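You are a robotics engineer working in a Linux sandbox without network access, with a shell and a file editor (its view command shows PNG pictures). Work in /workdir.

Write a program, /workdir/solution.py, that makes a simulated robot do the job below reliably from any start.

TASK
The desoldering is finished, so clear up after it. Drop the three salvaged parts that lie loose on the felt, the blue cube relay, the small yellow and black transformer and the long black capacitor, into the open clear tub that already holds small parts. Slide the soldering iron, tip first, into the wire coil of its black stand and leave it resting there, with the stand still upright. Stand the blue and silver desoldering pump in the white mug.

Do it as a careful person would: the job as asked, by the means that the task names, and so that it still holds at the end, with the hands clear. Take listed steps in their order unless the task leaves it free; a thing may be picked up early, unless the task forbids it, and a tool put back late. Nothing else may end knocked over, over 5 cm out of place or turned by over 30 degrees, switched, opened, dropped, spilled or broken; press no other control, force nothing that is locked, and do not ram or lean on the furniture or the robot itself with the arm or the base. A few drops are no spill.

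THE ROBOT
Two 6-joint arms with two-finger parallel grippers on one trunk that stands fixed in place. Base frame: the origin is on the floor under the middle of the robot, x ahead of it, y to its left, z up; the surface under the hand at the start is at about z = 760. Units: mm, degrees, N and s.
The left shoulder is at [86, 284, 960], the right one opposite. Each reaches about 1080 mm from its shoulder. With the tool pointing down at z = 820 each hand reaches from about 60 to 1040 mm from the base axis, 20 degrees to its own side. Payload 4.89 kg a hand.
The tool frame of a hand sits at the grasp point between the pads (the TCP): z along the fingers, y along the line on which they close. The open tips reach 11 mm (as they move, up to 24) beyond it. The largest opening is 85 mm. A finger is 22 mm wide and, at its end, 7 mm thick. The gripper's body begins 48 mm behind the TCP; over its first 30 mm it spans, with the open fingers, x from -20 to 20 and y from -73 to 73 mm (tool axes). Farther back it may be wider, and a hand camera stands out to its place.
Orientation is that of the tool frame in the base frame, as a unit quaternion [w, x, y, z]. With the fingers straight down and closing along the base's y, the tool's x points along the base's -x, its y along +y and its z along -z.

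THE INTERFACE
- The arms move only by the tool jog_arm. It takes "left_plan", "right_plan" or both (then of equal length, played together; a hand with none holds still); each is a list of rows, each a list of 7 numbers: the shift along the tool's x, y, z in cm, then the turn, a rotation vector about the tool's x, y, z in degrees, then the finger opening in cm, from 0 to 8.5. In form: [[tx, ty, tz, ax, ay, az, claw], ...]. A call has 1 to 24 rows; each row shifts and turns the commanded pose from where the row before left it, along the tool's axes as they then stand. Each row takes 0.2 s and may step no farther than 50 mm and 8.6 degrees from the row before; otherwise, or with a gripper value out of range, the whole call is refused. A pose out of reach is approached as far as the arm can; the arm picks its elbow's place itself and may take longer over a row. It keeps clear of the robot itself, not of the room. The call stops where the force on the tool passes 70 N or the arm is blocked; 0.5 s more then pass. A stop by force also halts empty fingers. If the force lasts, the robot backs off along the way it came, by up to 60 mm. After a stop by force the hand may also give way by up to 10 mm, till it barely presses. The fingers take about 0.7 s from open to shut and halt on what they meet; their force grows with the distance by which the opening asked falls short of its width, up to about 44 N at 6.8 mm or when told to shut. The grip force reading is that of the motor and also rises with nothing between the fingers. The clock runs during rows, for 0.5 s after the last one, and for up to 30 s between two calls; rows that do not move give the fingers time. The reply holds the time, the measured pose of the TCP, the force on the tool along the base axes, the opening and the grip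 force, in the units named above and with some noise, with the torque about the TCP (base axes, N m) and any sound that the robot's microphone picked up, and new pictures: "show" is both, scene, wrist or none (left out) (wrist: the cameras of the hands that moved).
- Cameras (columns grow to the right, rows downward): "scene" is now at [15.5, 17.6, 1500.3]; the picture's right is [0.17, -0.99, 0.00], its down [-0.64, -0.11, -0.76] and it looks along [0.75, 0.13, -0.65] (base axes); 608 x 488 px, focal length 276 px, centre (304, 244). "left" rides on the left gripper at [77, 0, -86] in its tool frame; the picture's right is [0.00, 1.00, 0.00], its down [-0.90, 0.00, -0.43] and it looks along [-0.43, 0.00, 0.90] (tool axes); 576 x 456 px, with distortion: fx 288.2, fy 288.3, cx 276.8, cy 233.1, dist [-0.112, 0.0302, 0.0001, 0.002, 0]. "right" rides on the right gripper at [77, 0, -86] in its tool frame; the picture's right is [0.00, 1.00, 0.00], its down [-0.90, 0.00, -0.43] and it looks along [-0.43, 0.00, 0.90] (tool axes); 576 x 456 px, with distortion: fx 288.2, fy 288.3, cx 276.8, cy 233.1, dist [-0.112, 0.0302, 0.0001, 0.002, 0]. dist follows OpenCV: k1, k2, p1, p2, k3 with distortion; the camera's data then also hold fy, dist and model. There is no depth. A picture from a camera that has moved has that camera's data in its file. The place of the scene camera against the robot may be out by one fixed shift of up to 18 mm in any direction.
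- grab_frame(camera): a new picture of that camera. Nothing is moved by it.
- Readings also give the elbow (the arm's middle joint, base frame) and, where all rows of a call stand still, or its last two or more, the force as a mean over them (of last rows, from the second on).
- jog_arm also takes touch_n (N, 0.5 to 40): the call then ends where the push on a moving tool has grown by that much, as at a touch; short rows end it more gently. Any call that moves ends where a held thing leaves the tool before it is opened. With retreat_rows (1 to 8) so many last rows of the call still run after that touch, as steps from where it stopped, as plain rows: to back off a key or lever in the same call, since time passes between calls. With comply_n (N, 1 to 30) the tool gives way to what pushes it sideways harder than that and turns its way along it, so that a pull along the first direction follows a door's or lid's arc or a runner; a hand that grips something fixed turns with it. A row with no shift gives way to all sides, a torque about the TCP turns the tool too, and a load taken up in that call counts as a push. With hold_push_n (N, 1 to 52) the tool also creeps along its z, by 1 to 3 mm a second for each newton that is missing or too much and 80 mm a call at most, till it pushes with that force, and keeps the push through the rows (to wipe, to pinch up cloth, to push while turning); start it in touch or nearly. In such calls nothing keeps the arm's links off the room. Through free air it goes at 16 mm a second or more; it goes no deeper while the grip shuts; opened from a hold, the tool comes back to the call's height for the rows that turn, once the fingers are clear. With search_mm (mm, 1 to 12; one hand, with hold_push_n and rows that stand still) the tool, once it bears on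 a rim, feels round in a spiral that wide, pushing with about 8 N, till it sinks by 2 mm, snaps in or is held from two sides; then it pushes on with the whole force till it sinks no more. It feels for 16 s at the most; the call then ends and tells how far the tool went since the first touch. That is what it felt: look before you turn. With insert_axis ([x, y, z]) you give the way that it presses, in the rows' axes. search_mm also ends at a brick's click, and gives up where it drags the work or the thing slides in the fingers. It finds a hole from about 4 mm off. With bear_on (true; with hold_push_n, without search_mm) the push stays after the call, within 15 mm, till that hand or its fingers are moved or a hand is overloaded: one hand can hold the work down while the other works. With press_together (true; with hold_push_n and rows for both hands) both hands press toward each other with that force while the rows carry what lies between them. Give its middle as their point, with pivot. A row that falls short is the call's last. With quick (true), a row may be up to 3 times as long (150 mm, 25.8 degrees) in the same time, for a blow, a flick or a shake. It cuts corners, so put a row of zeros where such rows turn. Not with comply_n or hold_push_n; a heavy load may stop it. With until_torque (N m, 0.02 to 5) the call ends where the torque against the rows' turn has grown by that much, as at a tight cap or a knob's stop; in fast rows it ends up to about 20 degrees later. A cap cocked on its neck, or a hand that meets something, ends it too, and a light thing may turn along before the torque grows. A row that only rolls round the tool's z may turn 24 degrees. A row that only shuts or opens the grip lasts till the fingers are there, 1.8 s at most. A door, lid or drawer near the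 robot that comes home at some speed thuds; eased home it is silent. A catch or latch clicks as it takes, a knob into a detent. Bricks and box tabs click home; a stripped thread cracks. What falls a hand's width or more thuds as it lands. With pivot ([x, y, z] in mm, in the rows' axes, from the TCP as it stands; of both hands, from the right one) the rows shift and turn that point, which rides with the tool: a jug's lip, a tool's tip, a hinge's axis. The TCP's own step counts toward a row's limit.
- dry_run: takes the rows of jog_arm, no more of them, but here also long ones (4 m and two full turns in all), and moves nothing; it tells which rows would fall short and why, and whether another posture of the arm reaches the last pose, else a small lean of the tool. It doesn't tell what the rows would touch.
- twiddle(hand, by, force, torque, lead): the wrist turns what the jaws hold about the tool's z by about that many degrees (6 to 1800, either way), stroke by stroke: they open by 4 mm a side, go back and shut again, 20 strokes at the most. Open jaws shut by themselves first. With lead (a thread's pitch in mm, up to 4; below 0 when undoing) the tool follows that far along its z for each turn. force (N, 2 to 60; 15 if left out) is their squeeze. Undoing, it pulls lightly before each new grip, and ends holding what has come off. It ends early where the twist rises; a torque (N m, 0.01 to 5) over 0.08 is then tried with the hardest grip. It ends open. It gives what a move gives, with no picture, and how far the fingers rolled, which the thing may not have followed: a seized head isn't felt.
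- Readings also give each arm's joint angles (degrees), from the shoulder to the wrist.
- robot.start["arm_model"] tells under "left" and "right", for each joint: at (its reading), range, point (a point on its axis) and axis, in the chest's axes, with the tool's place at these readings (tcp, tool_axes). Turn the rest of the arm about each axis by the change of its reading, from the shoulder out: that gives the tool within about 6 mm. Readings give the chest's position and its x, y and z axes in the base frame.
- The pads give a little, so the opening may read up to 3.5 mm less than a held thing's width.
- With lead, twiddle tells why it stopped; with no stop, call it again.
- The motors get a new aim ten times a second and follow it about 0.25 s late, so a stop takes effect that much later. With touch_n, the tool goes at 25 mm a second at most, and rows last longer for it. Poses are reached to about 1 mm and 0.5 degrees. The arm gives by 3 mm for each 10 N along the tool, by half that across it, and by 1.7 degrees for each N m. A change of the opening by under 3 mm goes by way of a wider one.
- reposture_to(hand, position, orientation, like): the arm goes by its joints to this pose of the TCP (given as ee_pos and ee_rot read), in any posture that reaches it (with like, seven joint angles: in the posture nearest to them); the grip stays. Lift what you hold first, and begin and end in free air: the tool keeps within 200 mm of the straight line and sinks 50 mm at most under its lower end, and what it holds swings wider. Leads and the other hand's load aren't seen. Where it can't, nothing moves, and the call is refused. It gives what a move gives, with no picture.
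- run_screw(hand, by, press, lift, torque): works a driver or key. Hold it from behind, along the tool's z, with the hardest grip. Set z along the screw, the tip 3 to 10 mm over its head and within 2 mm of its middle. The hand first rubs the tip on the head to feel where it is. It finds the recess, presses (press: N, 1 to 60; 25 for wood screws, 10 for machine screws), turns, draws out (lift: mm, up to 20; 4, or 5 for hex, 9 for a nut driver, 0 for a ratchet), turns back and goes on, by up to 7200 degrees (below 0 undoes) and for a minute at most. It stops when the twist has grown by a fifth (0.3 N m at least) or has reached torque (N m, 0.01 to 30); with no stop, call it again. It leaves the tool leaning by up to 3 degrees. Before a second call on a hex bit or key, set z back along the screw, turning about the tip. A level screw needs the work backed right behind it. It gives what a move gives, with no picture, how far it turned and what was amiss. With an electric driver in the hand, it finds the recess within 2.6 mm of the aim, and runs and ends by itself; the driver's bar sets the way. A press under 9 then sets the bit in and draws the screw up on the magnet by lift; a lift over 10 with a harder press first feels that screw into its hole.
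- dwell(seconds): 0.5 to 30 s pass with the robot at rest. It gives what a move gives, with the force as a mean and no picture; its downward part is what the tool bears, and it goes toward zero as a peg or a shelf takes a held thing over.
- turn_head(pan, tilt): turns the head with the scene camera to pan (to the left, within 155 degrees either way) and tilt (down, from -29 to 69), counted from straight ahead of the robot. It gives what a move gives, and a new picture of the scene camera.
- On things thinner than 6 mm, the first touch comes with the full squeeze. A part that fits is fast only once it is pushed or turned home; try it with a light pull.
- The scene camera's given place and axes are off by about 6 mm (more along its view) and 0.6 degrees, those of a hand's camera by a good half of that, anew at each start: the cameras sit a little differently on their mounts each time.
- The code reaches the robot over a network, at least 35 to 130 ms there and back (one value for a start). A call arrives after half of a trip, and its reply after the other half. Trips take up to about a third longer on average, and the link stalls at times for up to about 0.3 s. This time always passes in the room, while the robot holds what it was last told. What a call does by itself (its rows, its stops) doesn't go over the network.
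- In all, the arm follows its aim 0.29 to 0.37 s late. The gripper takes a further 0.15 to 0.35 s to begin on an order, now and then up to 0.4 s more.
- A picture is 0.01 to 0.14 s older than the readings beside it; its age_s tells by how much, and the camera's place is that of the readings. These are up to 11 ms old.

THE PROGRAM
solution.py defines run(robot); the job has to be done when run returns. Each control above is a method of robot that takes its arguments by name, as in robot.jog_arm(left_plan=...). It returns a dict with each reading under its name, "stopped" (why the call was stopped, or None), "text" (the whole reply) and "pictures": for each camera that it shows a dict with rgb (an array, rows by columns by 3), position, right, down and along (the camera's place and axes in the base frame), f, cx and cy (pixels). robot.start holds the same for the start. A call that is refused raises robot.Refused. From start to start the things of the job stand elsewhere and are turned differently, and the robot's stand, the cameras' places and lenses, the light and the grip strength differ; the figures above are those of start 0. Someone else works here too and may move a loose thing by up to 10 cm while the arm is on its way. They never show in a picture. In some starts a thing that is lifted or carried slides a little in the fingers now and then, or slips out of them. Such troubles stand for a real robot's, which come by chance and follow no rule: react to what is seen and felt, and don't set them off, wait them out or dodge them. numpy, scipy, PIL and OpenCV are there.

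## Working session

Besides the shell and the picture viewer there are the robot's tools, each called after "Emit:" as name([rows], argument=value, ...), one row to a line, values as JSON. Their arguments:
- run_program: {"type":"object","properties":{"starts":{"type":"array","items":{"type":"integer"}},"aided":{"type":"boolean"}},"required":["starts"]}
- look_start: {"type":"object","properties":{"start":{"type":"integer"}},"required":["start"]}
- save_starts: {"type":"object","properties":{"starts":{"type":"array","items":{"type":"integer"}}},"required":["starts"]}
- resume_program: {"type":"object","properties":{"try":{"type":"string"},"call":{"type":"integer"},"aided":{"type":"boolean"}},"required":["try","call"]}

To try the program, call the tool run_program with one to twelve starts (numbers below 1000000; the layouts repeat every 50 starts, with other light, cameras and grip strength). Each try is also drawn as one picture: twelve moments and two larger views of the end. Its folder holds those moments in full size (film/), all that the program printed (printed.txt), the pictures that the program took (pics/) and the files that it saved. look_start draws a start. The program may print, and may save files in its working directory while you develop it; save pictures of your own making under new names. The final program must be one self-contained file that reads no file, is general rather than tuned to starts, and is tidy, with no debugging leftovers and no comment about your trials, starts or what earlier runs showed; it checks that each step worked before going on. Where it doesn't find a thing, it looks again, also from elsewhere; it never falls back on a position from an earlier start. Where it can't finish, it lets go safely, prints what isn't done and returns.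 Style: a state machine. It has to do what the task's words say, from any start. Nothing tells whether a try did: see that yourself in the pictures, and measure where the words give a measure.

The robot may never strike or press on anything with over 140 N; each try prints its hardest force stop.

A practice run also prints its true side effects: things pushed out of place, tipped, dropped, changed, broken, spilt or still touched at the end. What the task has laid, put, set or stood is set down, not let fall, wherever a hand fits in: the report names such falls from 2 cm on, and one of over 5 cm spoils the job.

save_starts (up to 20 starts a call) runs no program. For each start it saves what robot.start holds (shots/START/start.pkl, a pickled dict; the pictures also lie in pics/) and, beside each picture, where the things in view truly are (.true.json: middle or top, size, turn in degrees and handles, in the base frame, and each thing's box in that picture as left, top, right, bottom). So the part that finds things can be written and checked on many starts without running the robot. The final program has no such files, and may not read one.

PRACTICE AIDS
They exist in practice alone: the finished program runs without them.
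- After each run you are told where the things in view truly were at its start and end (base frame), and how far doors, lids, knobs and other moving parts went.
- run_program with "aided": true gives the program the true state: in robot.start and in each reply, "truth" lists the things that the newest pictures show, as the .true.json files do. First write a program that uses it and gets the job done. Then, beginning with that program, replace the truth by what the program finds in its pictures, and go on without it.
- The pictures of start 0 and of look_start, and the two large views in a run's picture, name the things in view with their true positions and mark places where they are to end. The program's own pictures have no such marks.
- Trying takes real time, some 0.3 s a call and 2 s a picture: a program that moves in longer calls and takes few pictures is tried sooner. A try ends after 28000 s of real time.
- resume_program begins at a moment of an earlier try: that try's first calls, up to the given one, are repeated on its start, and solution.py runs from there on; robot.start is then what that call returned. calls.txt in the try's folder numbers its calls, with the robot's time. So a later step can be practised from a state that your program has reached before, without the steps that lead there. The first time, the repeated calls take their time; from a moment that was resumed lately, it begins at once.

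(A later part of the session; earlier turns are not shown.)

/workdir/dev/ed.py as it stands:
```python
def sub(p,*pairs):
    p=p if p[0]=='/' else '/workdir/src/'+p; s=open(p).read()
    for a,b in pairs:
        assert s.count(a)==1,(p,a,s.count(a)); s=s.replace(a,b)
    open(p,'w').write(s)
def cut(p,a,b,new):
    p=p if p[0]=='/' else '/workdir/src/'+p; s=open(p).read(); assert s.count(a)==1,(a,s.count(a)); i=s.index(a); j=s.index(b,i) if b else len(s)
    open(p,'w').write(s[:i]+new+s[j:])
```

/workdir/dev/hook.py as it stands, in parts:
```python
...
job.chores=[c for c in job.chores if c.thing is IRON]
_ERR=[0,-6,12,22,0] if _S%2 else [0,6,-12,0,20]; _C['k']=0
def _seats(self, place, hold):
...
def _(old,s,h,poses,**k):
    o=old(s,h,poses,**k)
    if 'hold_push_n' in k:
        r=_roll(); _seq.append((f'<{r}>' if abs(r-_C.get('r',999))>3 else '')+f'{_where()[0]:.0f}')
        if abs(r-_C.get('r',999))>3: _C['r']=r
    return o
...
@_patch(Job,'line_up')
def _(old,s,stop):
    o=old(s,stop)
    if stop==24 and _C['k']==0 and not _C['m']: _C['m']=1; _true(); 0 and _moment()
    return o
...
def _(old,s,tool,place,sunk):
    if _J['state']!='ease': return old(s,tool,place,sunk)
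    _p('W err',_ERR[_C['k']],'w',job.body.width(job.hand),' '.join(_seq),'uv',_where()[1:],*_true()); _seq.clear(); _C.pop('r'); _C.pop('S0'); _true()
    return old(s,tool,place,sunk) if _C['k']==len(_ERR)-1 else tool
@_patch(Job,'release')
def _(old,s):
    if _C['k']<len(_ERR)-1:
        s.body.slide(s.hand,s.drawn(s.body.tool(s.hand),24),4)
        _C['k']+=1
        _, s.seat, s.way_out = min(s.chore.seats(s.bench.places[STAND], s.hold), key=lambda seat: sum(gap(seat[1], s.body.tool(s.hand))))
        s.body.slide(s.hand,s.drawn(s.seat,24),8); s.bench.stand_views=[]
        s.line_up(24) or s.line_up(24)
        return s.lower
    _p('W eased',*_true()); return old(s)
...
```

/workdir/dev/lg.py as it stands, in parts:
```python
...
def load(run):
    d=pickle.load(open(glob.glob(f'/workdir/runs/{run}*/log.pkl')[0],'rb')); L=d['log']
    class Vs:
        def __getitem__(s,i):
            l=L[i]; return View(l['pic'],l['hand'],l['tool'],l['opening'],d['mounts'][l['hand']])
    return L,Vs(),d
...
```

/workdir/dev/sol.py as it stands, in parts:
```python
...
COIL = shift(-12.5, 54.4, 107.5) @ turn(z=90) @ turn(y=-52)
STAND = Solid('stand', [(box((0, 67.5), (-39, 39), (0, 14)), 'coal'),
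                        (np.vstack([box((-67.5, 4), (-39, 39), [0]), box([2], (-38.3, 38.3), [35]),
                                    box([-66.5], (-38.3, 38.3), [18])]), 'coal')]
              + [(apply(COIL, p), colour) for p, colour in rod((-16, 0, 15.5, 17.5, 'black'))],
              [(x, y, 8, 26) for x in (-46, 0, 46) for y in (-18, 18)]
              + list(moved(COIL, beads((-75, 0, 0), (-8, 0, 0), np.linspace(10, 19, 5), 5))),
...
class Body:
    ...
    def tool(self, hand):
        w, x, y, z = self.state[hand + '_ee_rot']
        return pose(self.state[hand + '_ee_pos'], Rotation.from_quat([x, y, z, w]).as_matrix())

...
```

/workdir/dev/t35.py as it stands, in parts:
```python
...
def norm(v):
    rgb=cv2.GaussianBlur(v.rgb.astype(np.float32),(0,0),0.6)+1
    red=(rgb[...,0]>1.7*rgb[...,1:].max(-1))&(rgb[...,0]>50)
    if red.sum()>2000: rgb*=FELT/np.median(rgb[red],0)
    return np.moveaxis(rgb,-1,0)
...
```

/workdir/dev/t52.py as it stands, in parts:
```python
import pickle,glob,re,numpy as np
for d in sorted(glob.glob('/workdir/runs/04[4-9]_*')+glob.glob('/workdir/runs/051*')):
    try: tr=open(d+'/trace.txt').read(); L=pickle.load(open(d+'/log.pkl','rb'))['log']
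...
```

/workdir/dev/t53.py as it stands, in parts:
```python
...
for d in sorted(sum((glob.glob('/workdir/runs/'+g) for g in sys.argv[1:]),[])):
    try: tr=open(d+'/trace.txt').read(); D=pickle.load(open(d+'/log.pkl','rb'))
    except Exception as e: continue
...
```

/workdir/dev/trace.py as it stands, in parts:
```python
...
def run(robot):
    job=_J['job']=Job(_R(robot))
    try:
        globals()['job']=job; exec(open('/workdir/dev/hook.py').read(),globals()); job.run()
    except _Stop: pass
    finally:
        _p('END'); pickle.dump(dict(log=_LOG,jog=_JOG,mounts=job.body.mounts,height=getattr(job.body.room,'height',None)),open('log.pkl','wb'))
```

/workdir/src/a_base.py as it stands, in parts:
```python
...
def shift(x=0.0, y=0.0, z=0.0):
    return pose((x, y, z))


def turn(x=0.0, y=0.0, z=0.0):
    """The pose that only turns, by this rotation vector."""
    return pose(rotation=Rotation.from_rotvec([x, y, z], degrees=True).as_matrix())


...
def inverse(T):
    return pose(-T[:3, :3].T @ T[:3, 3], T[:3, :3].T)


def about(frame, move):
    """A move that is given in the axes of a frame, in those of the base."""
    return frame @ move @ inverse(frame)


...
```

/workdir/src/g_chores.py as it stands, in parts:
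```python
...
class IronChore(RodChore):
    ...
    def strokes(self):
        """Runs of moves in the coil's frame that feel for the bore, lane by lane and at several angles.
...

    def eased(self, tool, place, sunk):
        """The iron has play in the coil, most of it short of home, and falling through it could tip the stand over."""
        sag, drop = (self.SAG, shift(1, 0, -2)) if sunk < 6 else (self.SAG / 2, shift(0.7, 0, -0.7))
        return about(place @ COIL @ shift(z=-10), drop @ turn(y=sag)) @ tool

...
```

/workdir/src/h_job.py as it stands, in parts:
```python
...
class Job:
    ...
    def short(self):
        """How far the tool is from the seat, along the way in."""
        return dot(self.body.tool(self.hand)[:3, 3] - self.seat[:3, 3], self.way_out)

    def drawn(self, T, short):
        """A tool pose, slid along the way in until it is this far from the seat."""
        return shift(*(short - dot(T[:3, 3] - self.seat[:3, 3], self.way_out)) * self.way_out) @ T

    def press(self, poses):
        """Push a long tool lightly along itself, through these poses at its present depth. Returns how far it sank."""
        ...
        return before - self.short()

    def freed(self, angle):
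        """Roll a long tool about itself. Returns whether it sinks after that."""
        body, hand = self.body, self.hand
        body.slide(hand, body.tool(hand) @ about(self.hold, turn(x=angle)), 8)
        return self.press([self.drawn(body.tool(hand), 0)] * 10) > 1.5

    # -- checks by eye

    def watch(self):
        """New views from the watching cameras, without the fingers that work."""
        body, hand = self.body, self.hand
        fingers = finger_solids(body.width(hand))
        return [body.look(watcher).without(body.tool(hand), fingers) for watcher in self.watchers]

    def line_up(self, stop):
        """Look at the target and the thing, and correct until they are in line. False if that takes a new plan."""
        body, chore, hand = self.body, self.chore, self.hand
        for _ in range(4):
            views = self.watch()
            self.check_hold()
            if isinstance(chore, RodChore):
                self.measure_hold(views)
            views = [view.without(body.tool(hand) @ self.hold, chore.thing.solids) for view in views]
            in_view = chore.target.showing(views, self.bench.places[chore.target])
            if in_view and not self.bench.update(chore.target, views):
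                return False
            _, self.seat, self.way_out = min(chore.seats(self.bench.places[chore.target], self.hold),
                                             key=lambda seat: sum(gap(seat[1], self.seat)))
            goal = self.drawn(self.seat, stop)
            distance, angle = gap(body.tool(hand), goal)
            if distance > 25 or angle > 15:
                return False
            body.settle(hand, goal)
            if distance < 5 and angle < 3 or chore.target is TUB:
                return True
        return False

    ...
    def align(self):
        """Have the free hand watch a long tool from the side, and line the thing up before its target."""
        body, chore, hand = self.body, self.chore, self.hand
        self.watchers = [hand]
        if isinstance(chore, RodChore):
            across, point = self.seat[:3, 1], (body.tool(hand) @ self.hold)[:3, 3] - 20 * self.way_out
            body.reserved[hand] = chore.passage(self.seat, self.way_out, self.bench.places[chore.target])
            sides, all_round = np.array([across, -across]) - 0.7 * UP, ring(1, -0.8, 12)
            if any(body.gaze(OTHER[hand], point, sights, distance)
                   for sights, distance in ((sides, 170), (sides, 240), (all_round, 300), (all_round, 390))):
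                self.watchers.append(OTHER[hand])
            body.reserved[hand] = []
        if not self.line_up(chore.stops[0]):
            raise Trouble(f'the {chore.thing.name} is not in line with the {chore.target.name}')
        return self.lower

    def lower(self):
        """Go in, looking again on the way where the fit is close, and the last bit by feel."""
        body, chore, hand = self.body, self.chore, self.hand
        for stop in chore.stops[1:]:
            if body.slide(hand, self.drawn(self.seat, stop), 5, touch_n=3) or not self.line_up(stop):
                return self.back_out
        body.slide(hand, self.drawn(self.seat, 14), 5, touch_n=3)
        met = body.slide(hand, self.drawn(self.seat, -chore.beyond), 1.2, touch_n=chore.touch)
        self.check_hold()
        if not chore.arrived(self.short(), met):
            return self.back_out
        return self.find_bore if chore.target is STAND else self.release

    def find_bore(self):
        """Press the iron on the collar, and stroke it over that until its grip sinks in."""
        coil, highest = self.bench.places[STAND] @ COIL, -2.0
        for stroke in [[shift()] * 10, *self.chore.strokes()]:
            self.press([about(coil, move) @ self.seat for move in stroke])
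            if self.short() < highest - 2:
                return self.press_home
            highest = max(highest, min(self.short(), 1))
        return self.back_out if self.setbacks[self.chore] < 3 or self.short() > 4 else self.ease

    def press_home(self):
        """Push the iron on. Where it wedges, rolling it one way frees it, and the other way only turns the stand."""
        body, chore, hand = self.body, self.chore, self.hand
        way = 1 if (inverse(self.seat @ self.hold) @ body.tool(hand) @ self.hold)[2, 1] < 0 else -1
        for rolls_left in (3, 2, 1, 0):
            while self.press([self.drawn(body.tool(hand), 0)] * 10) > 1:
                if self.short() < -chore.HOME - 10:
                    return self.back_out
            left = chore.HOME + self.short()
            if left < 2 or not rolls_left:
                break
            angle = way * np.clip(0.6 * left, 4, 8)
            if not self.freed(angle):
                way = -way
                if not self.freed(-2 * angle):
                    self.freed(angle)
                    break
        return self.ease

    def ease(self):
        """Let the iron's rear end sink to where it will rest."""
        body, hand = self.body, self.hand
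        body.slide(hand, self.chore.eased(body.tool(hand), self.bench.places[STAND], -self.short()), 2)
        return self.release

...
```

```bash
cd /workdir
cd dev; python - <<'E'
import pickle,glob,numpy as np
out=[]
for d in sorted(glob.glob('/workdir/runs/04[4-9]_*')+glob.glob('/workdir/runs/051*')):
    try: D=pickle.load(open(d+'/log.pkl','rb'))
    except Exception: continue
    c=[l['call'] for l in D['log'] if l['tag']=='lower' and l['chore']=='iron']
    if not c: continue
    j=[j for j in D['jog'] if j['call']>c[0]][0]; r=np.array(j['rows']).sum(0)
    out.append((round(10*np.linalg.norm(r[:3]),1),round(np.linalg.norm(r[3:6]),1)))
print(sorted((float(a),float(b)) for a,b in out if a<8.5)[-12:],len(out))
from ed import *
cut('h_job.py','    def find_bore(self):','    def ease(self):','''    def find_bore(self):
        """Press the iron on the collar, and stroke it over that until its grip sinks in."""
        coil, face = self.bench.places[STAND] @ COIL, -2.0
        for stroke in [[shift()] * 10, *self.chore.strokes()]:
            self.press([about(coil, move) @ self.seat for move in stroke])
            face = max(face, min(self.short(), 0))
            if self.short() < face - 4:
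                break
        return self.press_home if self.short() < 4 else self.back_out

    def press_home(self):
        """Push the iron on. Where it wedges, rolling it one way frees it, and the other way only turns the stand."""
        body, chore, hand = self.body, self.chore, self.hand
        way = 1 if (inverse(self.seat @ self.hold) @ body.tool(hand) @ self.hold)[2, 1] < 0 else -1
        rolls = chore.rolls(way, self.short())
        while rolls:
            roll = rolls.pop(0)
            sunk = self.press([self.drawn(body.tool(hand), 0) @ about(self.hold, turn(x=roll))] * 9)
            if self.short() < -chore.HOME - 10:
                return self.back_out
            if sunk > 1.5:
                way = np.sign(roll) or way
                rolls = chore.rolls(way, self.short())
            elif self.short() < 2 - chore.HOME:
                break
        return self.ease

''')
cut('h_job.py','    def freed(self, angle):','    # -- checks by eye','')
cut('g_chores.py','    def rolled(self, start, end):','    def eased(','''    def rolls(self, way, short):
        """Small turns about the iron's axis: none, then out to both sides and back, the wider the farther from home."""
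        count = int(np.clip((self.HOME + short) / 4 + 1, 1, 3))
        return [0] + [4 * way] * count + [-4 * way] * (2 * count + 1) + [4 * way] * (count + 1)

''')
sub('h_job.py',('''    def line_up(self, stop):
''','''    def line_up(self, stop, play):
'''),('if distance > 25 or angle > 15:','if distance > play or angle > 15:'),
('if not self.line_up(chore.stops[0]):','if not self.line_up(chore.stops[0], 25):'),('or not self.line_up(stop):','or not self.line_up(stop, 6):'))
sub('/workdir/dev/hook.py',("def _(old,s,stop):\n    o=old(s,stop)","def _(old,s,stop,play):\n    o=old(s,stop,play)"),("s.bench.stand_views=[]\n        s.line_up(24) or s.line_up(24)\n","s.line_up(24,12)\n"),
("_ERR=[0,-6,12,22,0] if _S%2 else [0,6,-12,0,20]","_ERR=[0,-8,12,22] if _S%2 else [0,8,-12,18]"),
("    if _C['k']<len(_ERR)-1:\n","    if _C['k']<len(_ERR)-1 and s.short()<-13:\n"),("if _C['k']==len(_ERR)-1 else tool","if _C['k']==len(_ERR)-1 or sunk<=13 else tool"))
E
cd ..; python dev/build.py dev/trace.py
```

```text
[(2.9, 0.2), (3.0, 0.3), (3.1, 0.5), (3.3, 0.5), (3.6, 0.5), (3.8, 1.2), (4.4, 2.0), (4.6, 0.9), (5.0, 0.9), (5.2, 1.3), (6.5, 1.9), (7.7, 2.3)] 44Traceback (most recent call last):
  File "<stdin>", line 41, in <module>
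  File "/workdir/dev/ed.py", line 7, in cut
    p=p if p[0]=='/' else '/workdir/src/'+p; s=open(p).read(); assert s.count(a)==1,(a,s.count(a)); i=s.index(a); j=s.index(b,i) if b else len(s)
                                                                      ^^^^^^^^^^^^^
AssertionError: ('    def rolled(self, start, end):', 0)
```

Emit:
run_program(starts=[280,233,164,157,189,110], aided=true)

```text
start 280: the program crashed; ended at 212 s after 79 calls; force stops 0; side effects: iron is still touched; picture: runs/056_start280/film.png
truly, at the start (base frame, mm): small yellow transformer middle [620.0, 180.0, 768.0], turned -90.0 degrees; clear parts tub middle [746.0, 247.0, 788.0], turned -62.0 degrees; blue relay middle [462.0, 387.0, 767.0], turned -94.0 degrees; long black capacitor middle [520.0, 170.0, 766.0], turned -90.0 degrees; soldering iron middle [690.0, -330.0, 771.0], turned 96.0 degrees; iron stand coil top [746.0, -27.0, 803.0], turned -117.0 degrees; blue desoldering pump middle [579.0, 71.0, 770.0], turned -1.0 degrees; mug middle [912.0, 121.0, 807.0], turned 27.0 degrees; soldering iron stand middle [749.0, -42.0, 818.0], turned -117.0 degrees; black speaker cabinet middle [661.0, 527.0, 945.0], turned -90.0 degrees; desoldering pump release button middle [574.0, 71.0, 784.0], slid to -0.0 (shut 0.0, open 3.0); desoldering pump plunger middle [615.0, 70.0, 774.0], slid to 45.0 (shut 0.0, open 48.0); rosin lump middle [618.0, 300.0, 764.0], turned -90.0 degrees; soldering iron heat dial middle [684.0, -273.0, 780.0], turned to 150.0 degrees (shut 0.0, open 250.0); brass wool middle [765.0, -200.0, 781.0], slid to -0.0 (shut 0.0, open 14.0); brass wool tip cleaner middle [765.0, -200.0, 775.0], turned -90.0 degrees
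truly, at the end (base frame, mm): small yellow transformer middle [620.0, 180.0, 768.0], turned -90.0 degrees; clear parts tub middle [746.0, 247.0, 788.0], turned -62.0 degrees; blue relay middle [462.0, 387.0, 767.0], turned -94.0 degrees; long black capacitor middle [520.0, 170.0, 766.0], turned -90.0 degrees; soldering iron middle [816.0, -64.0, 906.0], turned -25.0 degrees; iron stand coil top [741.0, -26.0, 803.0], turned -118.0 degrees; blue desoldering pump middle [579.0, 71.0, 770.0], turned -1.0 degrees; mug middle [912.0, 121.0, 807.0], turned 27.0 degrees; soldering iron stand middle [744.0, -42.0, 818.0], turned -118.0 degrees; soldering iron heat dial middle [840.0, -81.0, 956.0], turned to 150.0 degrees (shut 0.0, open 250.0); soldering iron cord middle [866.0, -249.0, 901.0]; tweezers leg middle [902.0, -37.0, 764.0], turned to -0.0 degrees (shut 0.0, open 5.0); steel tweezers middle [908.0, -45.0, 764.0], turned -90.0 degrees; brass wool middle [765.0, -200.0, 781.0], slid to -0.0 (shut 0.0, open 14.0); brass wool tip cleaner middle [765.0, -200.0, 775.0], turned -90.0 degrees; solder slug middle [718.0, 35.0, 761.0], turned -70.0 degrees
truly, parts that move: desoldering pump release button slides from 0 (shut) to 3 (open) mm: -0 at the start, -0 to -0 on the way, -0 at the end; desoldering pump plunger slides from 0 (shut) to 48 (open) mm: 45 at the start, 45 to 45 on the way, 45 at the end; soldering iron heat dial turns from 0 (shut) to 250 (open) degrees: 150 at the start, 150 to 150 on the way, 150 at the end; brass wool slides from 0 (shut) to 14 (open) mm: -0 at the start, -0 to -0 on the way, -0 at the end; tweezers leg turns from 0 (shut) to 5 (open) degrees: -0 at the start, -0 to -0 on the way, -0 at the end; left bench drawer slides from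 0 (shut) to 320 (open) mm: 92 at the start, 92 to 92 on the way, 92 at the end
Traceback (most recent call last):
  File "solution.py", line 1864, in run
    globals()['job']=job; exec(open('/workdir/dev/hook.py').read(),globals()); job.run()
                                                                               ~~~~~~~^^
  File "solution.py", line 1387, in run
    state = state()
  File "solution.py", line 1855, in g
    try: return f(s)
                ~^^^
  File "solution.py", line 1675, in press_home
    rolls = chore.rolls(way, self.short())
            ^^^^^^^^^^^
AttributeError: 'IronChore' object has no attribute 'rolls'

start 233: the program crashed; ended at 204 s after 73 calls; force stops 0; side effects: iron is still touched; picture: runs/056_start233/film.png
truly, at the start (base frame, mm): small yellow transformer middle [620.0, 130.0, 768.0], turned -90.0 degrees; clear parts tub middle [730.0, 155.0, 788.0], turned -17.0 degrees; blue relay middle [667.0, 262.0, 767.0], turned 112.0 degrees; long black capacitor middle [520.0, 120.0, 766.0], turned -90.0 degrees; soldering iron middle [581.0, -244.0, 771.0], turned 16.0 degrees; iron stand coil top [746.0, -77.0, 803.0], turned -117.0 degrees; blue desoldering pump middle [579.0, 21.0, 770.0], turned -1.0 degrees; mug middle [907.0, 88.0, 807.0], turned -39.0 degrees; soldering iron stand middle [749.0, -92.0, 818.0], turned -117.0 degrees; black speaker cabinet middle [661.0, 478.0, 945.0], turned -90.0 degrees; rosin lump middle [618.0, 250.0, 764.0], turned -90.0 degrees; desoldering pump release button middle [574.0, 21.0, 784.0], slid to -0.0 (shut 0.0, open 3.0); black capacitor middle [712.0, 178.0, 770.0], turned 109.0 degrees; soldering iron heat dial middle [635.0, -228.0,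 780.0], turned to 150.0 degrees (shut 0.0, open 250.0); dark purple capacitor middle [734.0, 163.0, 770.0], turned 33.0 degrees; desoldering pump plunger middle [615.0, 20.0, 774.0], slid to 45.0 (shut 0.0, open 48.0)
truly, at the end (base frame, mm): clear parts tub middle [730.0, 155.0, 788.0], turned -17.0 degrees; long black capacitor middle [520.0, 120.0, 766.0], turned -90.0 degrees; soldering iron middle [818.0, -114.0, 904.0], turned -27.0 degrees; iron stand coil top [745.0, -77.0, 803.0], turned -117.0 degrees; blue desoldering pump middle [579.0, 21.0, 770.0], turned -1.0 degrees; mug middle [907.0, 88.0, 807.0], turned -39.0 degrees; soldering iron stand middle [749.0, -92.0, 818.0], turned -117.0 degrees; soldering iron heat dial middle [842.0, -132.0, 954.0], turned to 150.0 degrees (shut 0.0, open 250.0); tweezers leg middle [902.0, -86.0, 764.0], turned to -0.0 degrees (shut 0.0, open 5.0); steel tweezers middle [908.0, -95.0, 764.0], turned -90.0 degrees; desoldering pump plunger middle [615.0, 20.0, 774.0], slid to 45.0 (shut 0.0, open 48.0); solder slug middle [654.0, -44.0, 761.0], turned -10.0 degrees; solder slug middle [630.0, -45.0, 761.0], turned -2.0 degrees; brass wool middle [765.0, -250.0, 781.0], slid to -0.0 (shut 0.0, open 14.0); brass wool tip cleaner middle [765.0, -250.0, 775.0], turned -90.0 degrees; black flux brush middle [931.0, -222.0, 764.0], turned -87.0 degrees
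truly, parts that move: desoldering pump release button slides from 0 (shut) to 3 (open) mm: -0 at the start, -0 to -0 on the way, -0 at the end; soldering iron heat dial turns from 0 (shut) to 250 (open) degrees: 150 at the start, 150 to 150 on the way, 150 at the end; desoldering pump plunger slides from 0 (shut) to 48 (open) mm: 45 at the start, 45 to 45 on the way, 45 at the end; brass wool slides from 0 (shut) to 14 (open) mm: -0 at the start, -0 to -0 on the way, -0 at the end; tweezers leg turns from 0 (shut) to 5 (open) degrees: -0 at the start, -0 to -0 on the way, -0 at the end; left bench drawer slides from 0 (shut) to 320 (open) mm: 92 at the start, 92 to 92 on the way, 92 at the end
Traceback (most recent call last):
  File "solution.py", line 1864, in run
    globals()['job']=job; exec(open('/workdir/dev/hook.py').read(),globals()); job.run()
                                                                               ~~~~~~~^^
  File "solution.py", line 1387, in run
    state = state()
  File "solution.py", line 1855, in g
    try: return f(s)
                ~^^^
  File "solution.py", line 1675, in press_home
    rolls = chore.rolls(way, self.short())
            ^^^^^^^^^^^
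AttributeError: 'IronChore' object has no attribute 'rolls'

start 164: the program crashed; ended at 196 s after 69 calls; force stops 0; side effects: iron is still touched; picture: runs/056_start164/film.png
truly, at the start (base frame, mm): small yellow transformer middle [570.0, 180.0, 768.0], turned -90.0 degrees; clear parts tub middle [663.0, 298.0, 788.0], turned 93.0 degrees; blue relay middle [507.0, 28.0, 767.0], turned -28.0 degrees; long black capacitor middle [470.0, 170.0, 766.0], turned -90.0 degrees; soldering iron middle [523.0, -374.0, 771.0], turned -180.0 degrees; iron stand coil top [696.0, -27.0, 803.0], turned -117.0 degrees; blue desoldering pump middle [529.0, 71.0, 770.0], turned -1.0 degrees; mug middle [867.0, 138.0, 807.0], turned 129.0 degrees; soldering iron stand middle [699.0, -42.0, 818.0], turned -117.0 degrees; black speaker cabinet middle [611.0, 527.0, 945.0], turned -90.0 degrees; pale yellow disc capacitor middle [657.0, 319.0, 776.0], turned 112.0 degrees; dark green capacitor middle [643.0, 321.0, 770.0], turned 93.0 degrees; dark purple capacitor middle [654.0, 299.0, 770.0], turned 143.0 degrees; black capacitor middle [648.0, 274.0, 770.0], turned -142.0 degrees; rosin lump middle [568.0, 300.0, 764.0], turned -90.0 degrees; red film capacitor middle [673.0, 327.0, 767.0], turned 163.0 degrees
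truly, at the end (base frame, mm): small yellow transformer middle [570.0, 180.0, 768.0], turned -90.0 degrees; clear parts tub middle [663.0, 298.0, 788.0], turned 93.0 degrees; blue relay middle [507.0, 28.0, 767.0], turned -28.0 degrees; long black capacitor middle [470.0, 170.0, 766.0], turned -90.0 degrees; soldering iron middle [765.0, -62.0, 903.0], turned -27.0 degrees; iron stand coil top [696.0, -27.0, 803.0], turned -117.0 degrees; blue desoldering pump middle [529.0, 71.0, 770.0], turned -1.0 degrees; mug middle [867.0, 138.0, 807.0], turned 129.0 degrees; soldering iron stand middle [699.0, -42.0, 818.0], turned -117.0 degrees; soldering iron heat dial middle [788.0, -78.0, 953.0], turned to 150.0 degrees (shut 0.0, open 250.0); tweezers leg middle [852.0, -37.0, 764.0], turned to -0.0 degrees (shut 0.0, open 5.0); steel tweezers middle [858.0, -45.0, 764.0], turned -90.0 degrees; brass wool middle [715.0, -200.0, 781.0], slid to -0.0 (shut 0.0, open 14.0); brass wool tip cleaner middle [715.0, -200.0, 775.0], turned -90.0 degrees; solder slug middle [623.0, -25.0, 761.0], turned -140.0 degrees; black flux brush middle [881.0, -172.0, 764.0], turned -87.0 degrees
truly, parts that move: soldering iron heat dial turns from 0 (shut) to 250 (open) degrees: 150 at the start, 150 to 150 on the way, 150 at the end; brass wool slides from 0 (shut) to 14 (open) mm: -0 at the start, -0 to -0 on the way, -0 at the end; desoldering pump release button slides from 0 (shut) to 3 (open) mm: -0 at the start, -0 to -0 on the way, -0 at the end; desoldering pump plunger slides from 0 (shut) to 48 (open) mm: 45 at the start, 45 to 45 on the way, 45 at the end; tweezers leg turns from 0 (shut) to 5 (open) degrees: -0 at the start, -0 to -0 on the way, -0 at the end; left bench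 drawer slides from 0 (shut) to 320 (open) mm: 92 at the start, 92 to 92 on the way, 92 at the end
Traceback (most recent call last):
  File "solution.py", line 1864, in run
    globals()['job']=job; exec(open('/workdir/dev/hook.py').read(),globals()); job.run()
                                                                               ~~~~~~~^^
  File "solution.py", line 1387, in run
    state = state()
  File "solution.py", line 1855, in g
    try: return f(s)
                ~^^^
  File "solution.py", line 1675, in press_home
    rolls = chore.rolls(way, self.short())
            ^^^^^^^^^^^
AttributeError: 'IronChore' object has no attribute 'rolls'

start 157: the program crashed; ended at 196 s after 70 calls; force stops 0; side effects: iron is still touched; picture: runs/056_start157/film.png
truly, at the start (base frame, mm): small yellow transformer middle [620.0, 180.0, 768.0], turned -90.0 degrees; clear parts tub middle [719.0, 270.0, 788.0], turned -173.0 degrees; blue relay middle [551.0, 355.0, 767.0], turned 177.0 degrees; long black capacitor middle [520.0, 170.0, 766.0], turned -90.0 degrees; soldering iron middle [581.0, -292.0, 771.0], turned 163.0 degrees; iron stand coil top [746.0, -27.0, 803.0], turned -117.0 degrees; blue desoldering pump middle [579.0, 71.0, 770.0], turned -1.0 degrees; mug middle [849.0, 140.0, 807.0], turned 9.0 degrees; soldering iron stand middle [749.0, -42.0, 818.0], turned -117.0 degrees; black speaker cabinet middle [661.0, 528.0, 945.0], turned -90.0 degrees; soldering iron heat dial middle [527.0, -275.0, 780.0], turned to 150.0 degrees (shut 0.0, open 250.0); rosin lump middle [618.0, 300.0, 764.0], turned -90.0 degrees; brass wool middle [765.0, -200.0, 781.0], slid to -0.0 (shut 0.0, open 14.0); pale yellow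 disc capacitor middle [699.0, 263.0, 776.0], turned -154.0 degrees; red film capacitor middle [689.0, 278.0, 767.0], turned -103.0 degrees; dark grey inductor middle [698.0, 264.0, 769.0], turned -173.0 degrees
truly, at the end (base frame, mm): clear parts tub middle [719.0, 270.0, 788.0], turned -173.0 degrees; blue relay middle [551.0, 355.0, 767.0], turned 177.0 degrees; long black capacitor middle [520.0, 170.0, 766.0], turned -90.0 degrees; soldering iron middle [815.0, -61.0, 901.0], turned -27.0 degrees; iron stand coil top [746.0, -26.0, 803.0], turned -117.0 degrees; blue desoldering pump middle [579.0, 71.0, 770.0], turned -1.0 degrees; mug middle [849.0, 140.0, 807.0], turned 9.0 degrees; soldering iron stand middle [749.0, -42.0, 818.0], turned -117.0 degrees; soldering iron heat dial middle [838.0, -77.0, 952.0], turned to 150.0 degrees (shut 0.0, open 250.0); tweezers leg middle [902.0, -36.0, 764.0], turned to -0.0 degrees (shut 0.0, open 5.0); steel tweezers middle [908.0, -45.0, 764.0], turned -90.0 degrees; brass wool middle [765.0, -200.0, 781.0], slid to -0.0 (shut 0.0, open 14.0); brass wool tip cleaner middle [765.0, -200.0, 775.0], turned -90.0 degrees; black flux brush middle [931.0, -172.0, 764.0], turned -87.0 degrees; soldering iron cord middle [841.0, -277.0, 830.0]; solder wire reel middle [852.0, -313.0, 774.0], turned -110.0 degrees
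truly, parts that move: soldering iron heat dial turns from 0 (shut) to 250 (open) degrees: 150 at the start, 150 to 150 on the way, 150 at the end; brass wool slides from 0 (shut) to 14 (open) mm: -0 at the start, -0 to -0 on the way, -0 at the end; desoldering pump release button slides from 0 (shut) to 3 (open) mm: -0 at the start, -0 to -0 on the way, -0 at the end; desoldering pump plunger slides from 0 (shut) to 48 (open) mm: 45 at the start, 45 to 45 on the way, 45 at the end; tweezers leg turns from 0 (shut) to 5 (open) degrees: -0 at the start, -0 to -0 on the way, -0 at the end; left bench drawer slides from 0 (shut) to 320 (open) mm: 92 at the start, 92 to 92 on the way, 92 at the end
Traceback (most recent call last):
  File "solution.py", line 1864, in run
    globals()['job']=job; exec(open('/workdir/dev/hook.py').read(),globals()); job.run()
                                                                               ~~~~~~~^^
  File "solution.py", line 1387, in run
    state = state()
  File "solution.py", line 1855, in g
    try: return f(s)
                ~^^^
  File "solution.py", line 1675, in press_home
    rolls = chore.rolls(way, self.short())
            ^^^^^^^^^^^
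AttributeError: 'IronChore' object has no attribute 'rolls'

start 189: the program crashed; ended at 196 s after 71 calls; force stops 0; side effects: iron is still touched; picture: runs/056_start189/film.png
truly, at the start (base frame, mm): small yellow transformer middle [670.0, 180.0, 768.0], turned -90.0 degrees; clear parts tub middle [768.0, 269.0, 788.0], turned -160.0 degrees; blue relay middle [700.0, 125.0, 767.0], turned -108.0 degrees; long black capacitor middle [570.0, 170.0, 766.0], turned -90.0 degrees; soldering iron middle [580.0, -132.0, 771.0], turned 120.0 degrees; iron stand coil top [796.0, -27.0, 803.0], turned -117.0 degrees; blue desoldering pump middle [629.0, 71.0, 770.0], turned -1.0 degrees; mug middle [934.0, 116.0, 807.0], turned 176.0 degrees; soldering iron stand middle [799.0, -42.0, 818.0], turned -117.0 degrees; soldering iron heat dial middle [551.0, -82.0, 780.0], turned to 150.0 degrees (shut 0.0, open 250.0); black speaker cabinet middle [711.0, 528.0, 945.0], turned -90.0 degrees; soldering iron cord middle [657.0, -288.0, 767.0]; rosin lump middle [668.0, 300.0, 764.0], turned -90.0 degrees; desoldering pump release button middle [624.0, 71.0, 784.0], slid to -0.0 (shut 0.0, open 3.0)
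truly, at the end (base frame, mm): blue relay middle [700.0, 125.0, 767.0], turned -108.0 degrees; long black capacitor middle [570.0, 170.0, 766.0], turned -90.0 degrees; soldering iron middle [868.0, -63.0, 903.0], turned -27.0 degrees; iron stand coil top [797.0, -27.0, 804.0], turned -116.0 degrees; blue desoldering pump middle [629.0, 71.0, 770.0], turned -1.0 degrees; mug middle [934.0, 116.0, 807.0], turned 176.0 degrees; soldering iron stand middle [801.0, -43.0, 819.0], turned -116.0 degrees; soldering iron heat dial middle [890.0, -78.0, 955.0], turned to 150.0 degrees (shut 0.0, open 250.0); tweezers leg middle [952.0, -36.0, 764.0], turned to -0.0 degrees (shut 0.0, open 5.0); steel tweezers middle [958.0, -45.0, 764.0], turned -90.0 degrees; brass wool middle [815.0, -200.0, 781.0], slid to -0.0 (shut 0.0, open 14.0); desoldering pump plunger middle [665.0, 70.0, 774.0], slid to 45.0 (shut 0.0, open 48.0); soldering iron cord middle [873.0, -260.0, 837.0]; brass wool tip cleaner middle [815.0, -200.0, 775.0], turned -90.0 degrees; black flux brush middle [981.0, -172.0, 764.0], turned -87.0 degrees; solder wire reel middle [902.0, -313.0, 774.0], turned -110.0 degrees
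truly, parts that move: soldering iron heat dial turns from 0 (shut) to 250 (open) degrees: 150 at the start, 150 to 150 on the way, 150 at the end; desoldering pump release button slides from 0 (shut) to 3 (open) mm: -0 at the start, -0 to -0 on the way, -0 at the end; brass wool slides from 0 (shut) to 14 (open) mm: -0 at the start, -0 to -0 on the way, -0 at the end; desoldering pump plunger slides from 0 (shut) to 48 (open) mm: 45 at the start, 45 to 45 on the way, 45 at the end; tweezers leg turns from 0 (shut) to 5 (open) degrees: -0 at the start, -0 to -0 on the way, -0 at the end
Traceback (most recent call last):
  File "solution.py", line 1864, in run
    globals()['job']=job; exec(open('/workdir/dev/hook.py').read(),globals()); job.run()
                                                                               ~~~~~~~^^
  File "solution.py", line 1387, in run
    state = state()
  File "solution.py", line 1855, in g
    try: return f(s)
                ~^^^
  File "solution.py", line 1675, in press_home
    rolls = chore.rolls(way, self.short())
            ^^^^^^^^^^^
AttributeError: 'IronChore' object has no attribute 'rolls'

start 110: the program crashed; ended at 193 s after 68 calls; force stops 0; side effects: iron is still touched; picture: runs/056_start110/film.png
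truly, at the start (base frame, mm): small yellow transformer middle [620.0, 180.0, 768.0], turned -90.0 degrees; clear parts tub middle [729.0, 291.0, 788.0], turned 163.0 degrees; blue relay middle [589.0, 19.0, 767.0], turned -157.0 degrees; long black capacitor middle [520.0, 170.0, 766.0], turned -90.0 degrees; soldering iron middle [666.0, -298.0, 771.0], turned -171.0 degrees; iron stand coil top [746.0, -27.0, 803.0], turned -117.0 degrees; blue desoldering pump middle [579.0, 71.0, 770.0], turned -1.0 degrees; mug middle [900.0, 76.0, 807.0], turned 3.0 degrees; soldering iron stand middle [749.0, -42.0, 818.0], turned -117.0 degrees; black speaker cabinet middle [661.0, 528.0, 945.0], turned -90.0 degrees; rosin lump middle [618.0, 300.0, 764.0], turned -90.0 degrees; pale yellow disc capacitor middle [707.0, 293.0, 776.0], turned -177.0 degrees; dark purple capacitor middle [725.0, 283.0, 770.0], turned -147.0 degrees; small black capacitor middle [742.0, 307.0, 769.0], turned 159.0 degrees; black capacitor middle [747.0, 268.0, 770.0], turned -71.0 degrees; small yellow capacitor middle [753.0, 306.0, 766.0], turned 171.0 degrees
truly, at the end (base frame, mm): small yellow transformer middle [620.0, 180.0, 768.0], turned -90.0 degrees; clear parts tub middle [729.0, 291.0, 788.0], turned 163.0 degrees; long black capacitor middle [520.0, 170.0, 766.0], turned -90.0 degrees; soldering iron middle [818.0, -63.0, 906.0], turned -27.0 degrees; iron stand coil top [745.0, -26.0, 803.0], turned -117.0 degrees; blue desoldering pump middle [579.0, 71.0, 770.0], turned -1.0 degrees; mug middle [900.0, 76.0, 807.0], turned 3.0 degrees; soldering iron stand middle [749.0, -41.0, 818.0], turned -117.0 degrees; soldering iron heat dial middle [845.0, -73.0, 956.0],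 turned to 150.0 degrees (shut 0.0, open 250.0); tweezers leg middle [902.0, -36.0, 764.0], turned to -0.0 degrees (shut 0.0, open 5.0); steel tweezers middle [908.0, -45.0, 764.0], turned -90.0 degrees; brass wool middle [765.0, -200.0, 781.0], slid to -0.0 (shut 0.0, open 14.0); brass wool tip cleaner middle [765.0, -200.0, 775.0], turned -90.0 degrees; soldering iron cord middle [842.0, -282.0, 861.0]; black flux brush middle [931.0, -172.0, 764.0], turned -87.0 degrees; desoldering pump plunger middle [615.0, 70.0, 774.0], slid to 45.0 (shut 0.0, open 48.0)
truly, parts that move: desoldering pump release button slides from 0 (shut) to 3 (open) mm: -0 at the start, -0 to -0 on the way, -0 at the end; brass wool slides from 0 (shut) to 14 (open) mm: -0 at the start, -0 to -0 on the way, -0 at the end; soldering iron heat dial turns from 0 (shut) to 250 (open) degrees: 150 at the start, 150 to 150 on the way, 150 at the end; desoldering pump plunger slides from 0 (shut) to 48 (open) mm: 45 at the start, 45 to 45 on the way, 45 at the end; tweezers leg turns from 0 (shut) to 5 (open) degrees: -0 at the start, -0 to -0 on the way, -0 at the end; left bench drawer slides from 0 (shut) to 320 (open) mm: 92 at the start, 92 to 92 on the way, 92 at the end
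Traceback (most recent call last):
  File "solution.py", line 1864, in run
    globals()['job']=job; exec(open('/workdir/dev/hook.py').read(),globals()); job.run()
                                                                               ~~~~~~~^^
  File "solution.py", line 1387, in run
    state = state()
  File "solution.py", line 1855, in g
    try: return f(s)
                ~^^^
  File "solution.py", line 1675, in press_home
    rolls = chore.rolls(way, self.short())
            ^^^^^^^^^^^
AttributeError: 'IronChore' object has no attribute 'rolls'
```

```bash
cd /workdir && ls && ls src dev && wc -l src/*.py
```

```text
dev
pics
runs
shots
solution.py
src
start0
view
dev:
__pycache__
_x.py
bat.py
build.py
cam.py
crop.py
ed.py
final_v1.py
hm.py
hook.py
hook_cord.py
hook_faults.py
hook_var.py
kin.py
last.py
lg.py
m0.pkl
m1.pkl
m6.pkl
maps.py
mem.py
mont.py
mv.py
pd.py
plan.py
press.py
rows.npy
rows0.npy
rows1.npy
rows6.npy
sh.py
sol.py
sum.sh
survey_run.py
t1.py
t10.py
t11.py
t12.py
t13.py
t14.py
t15.py
t16.py
t17.py
t18.py
t19.py
t2.py
t20.py
t21.py
t22.py
t23.py
t24.py
t25.py
t26.py
t3.py
t30.py
t31.py
t32.py
t33.py
t34.py
t35.py
t36.py
t4.py
t40.py
t41.py
t5.py
t50.py
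t51.py
t52.py
t53.py
t6.py
t7.py
t8.py
t9.py
tab.py
tr.sh
trace.py
w.sh
x.sh
x1.py
x2.py
x3.py
x4.py
x5.py
xb.py

src:
a_base.py
b_arm.py
c_view.py
d_things.py
e_robot.py
f_bench.py
g_chores.py
h_job.py
  132 src/a_base.py
  166 src/b_arm.py
  153 src/c_view.py
  345 src/d_things.py
  230 src/e_robot.py
  181 src/f_bench.py
  145 src/g_chores.py
  421 src/h_job.py
 1773 total
```

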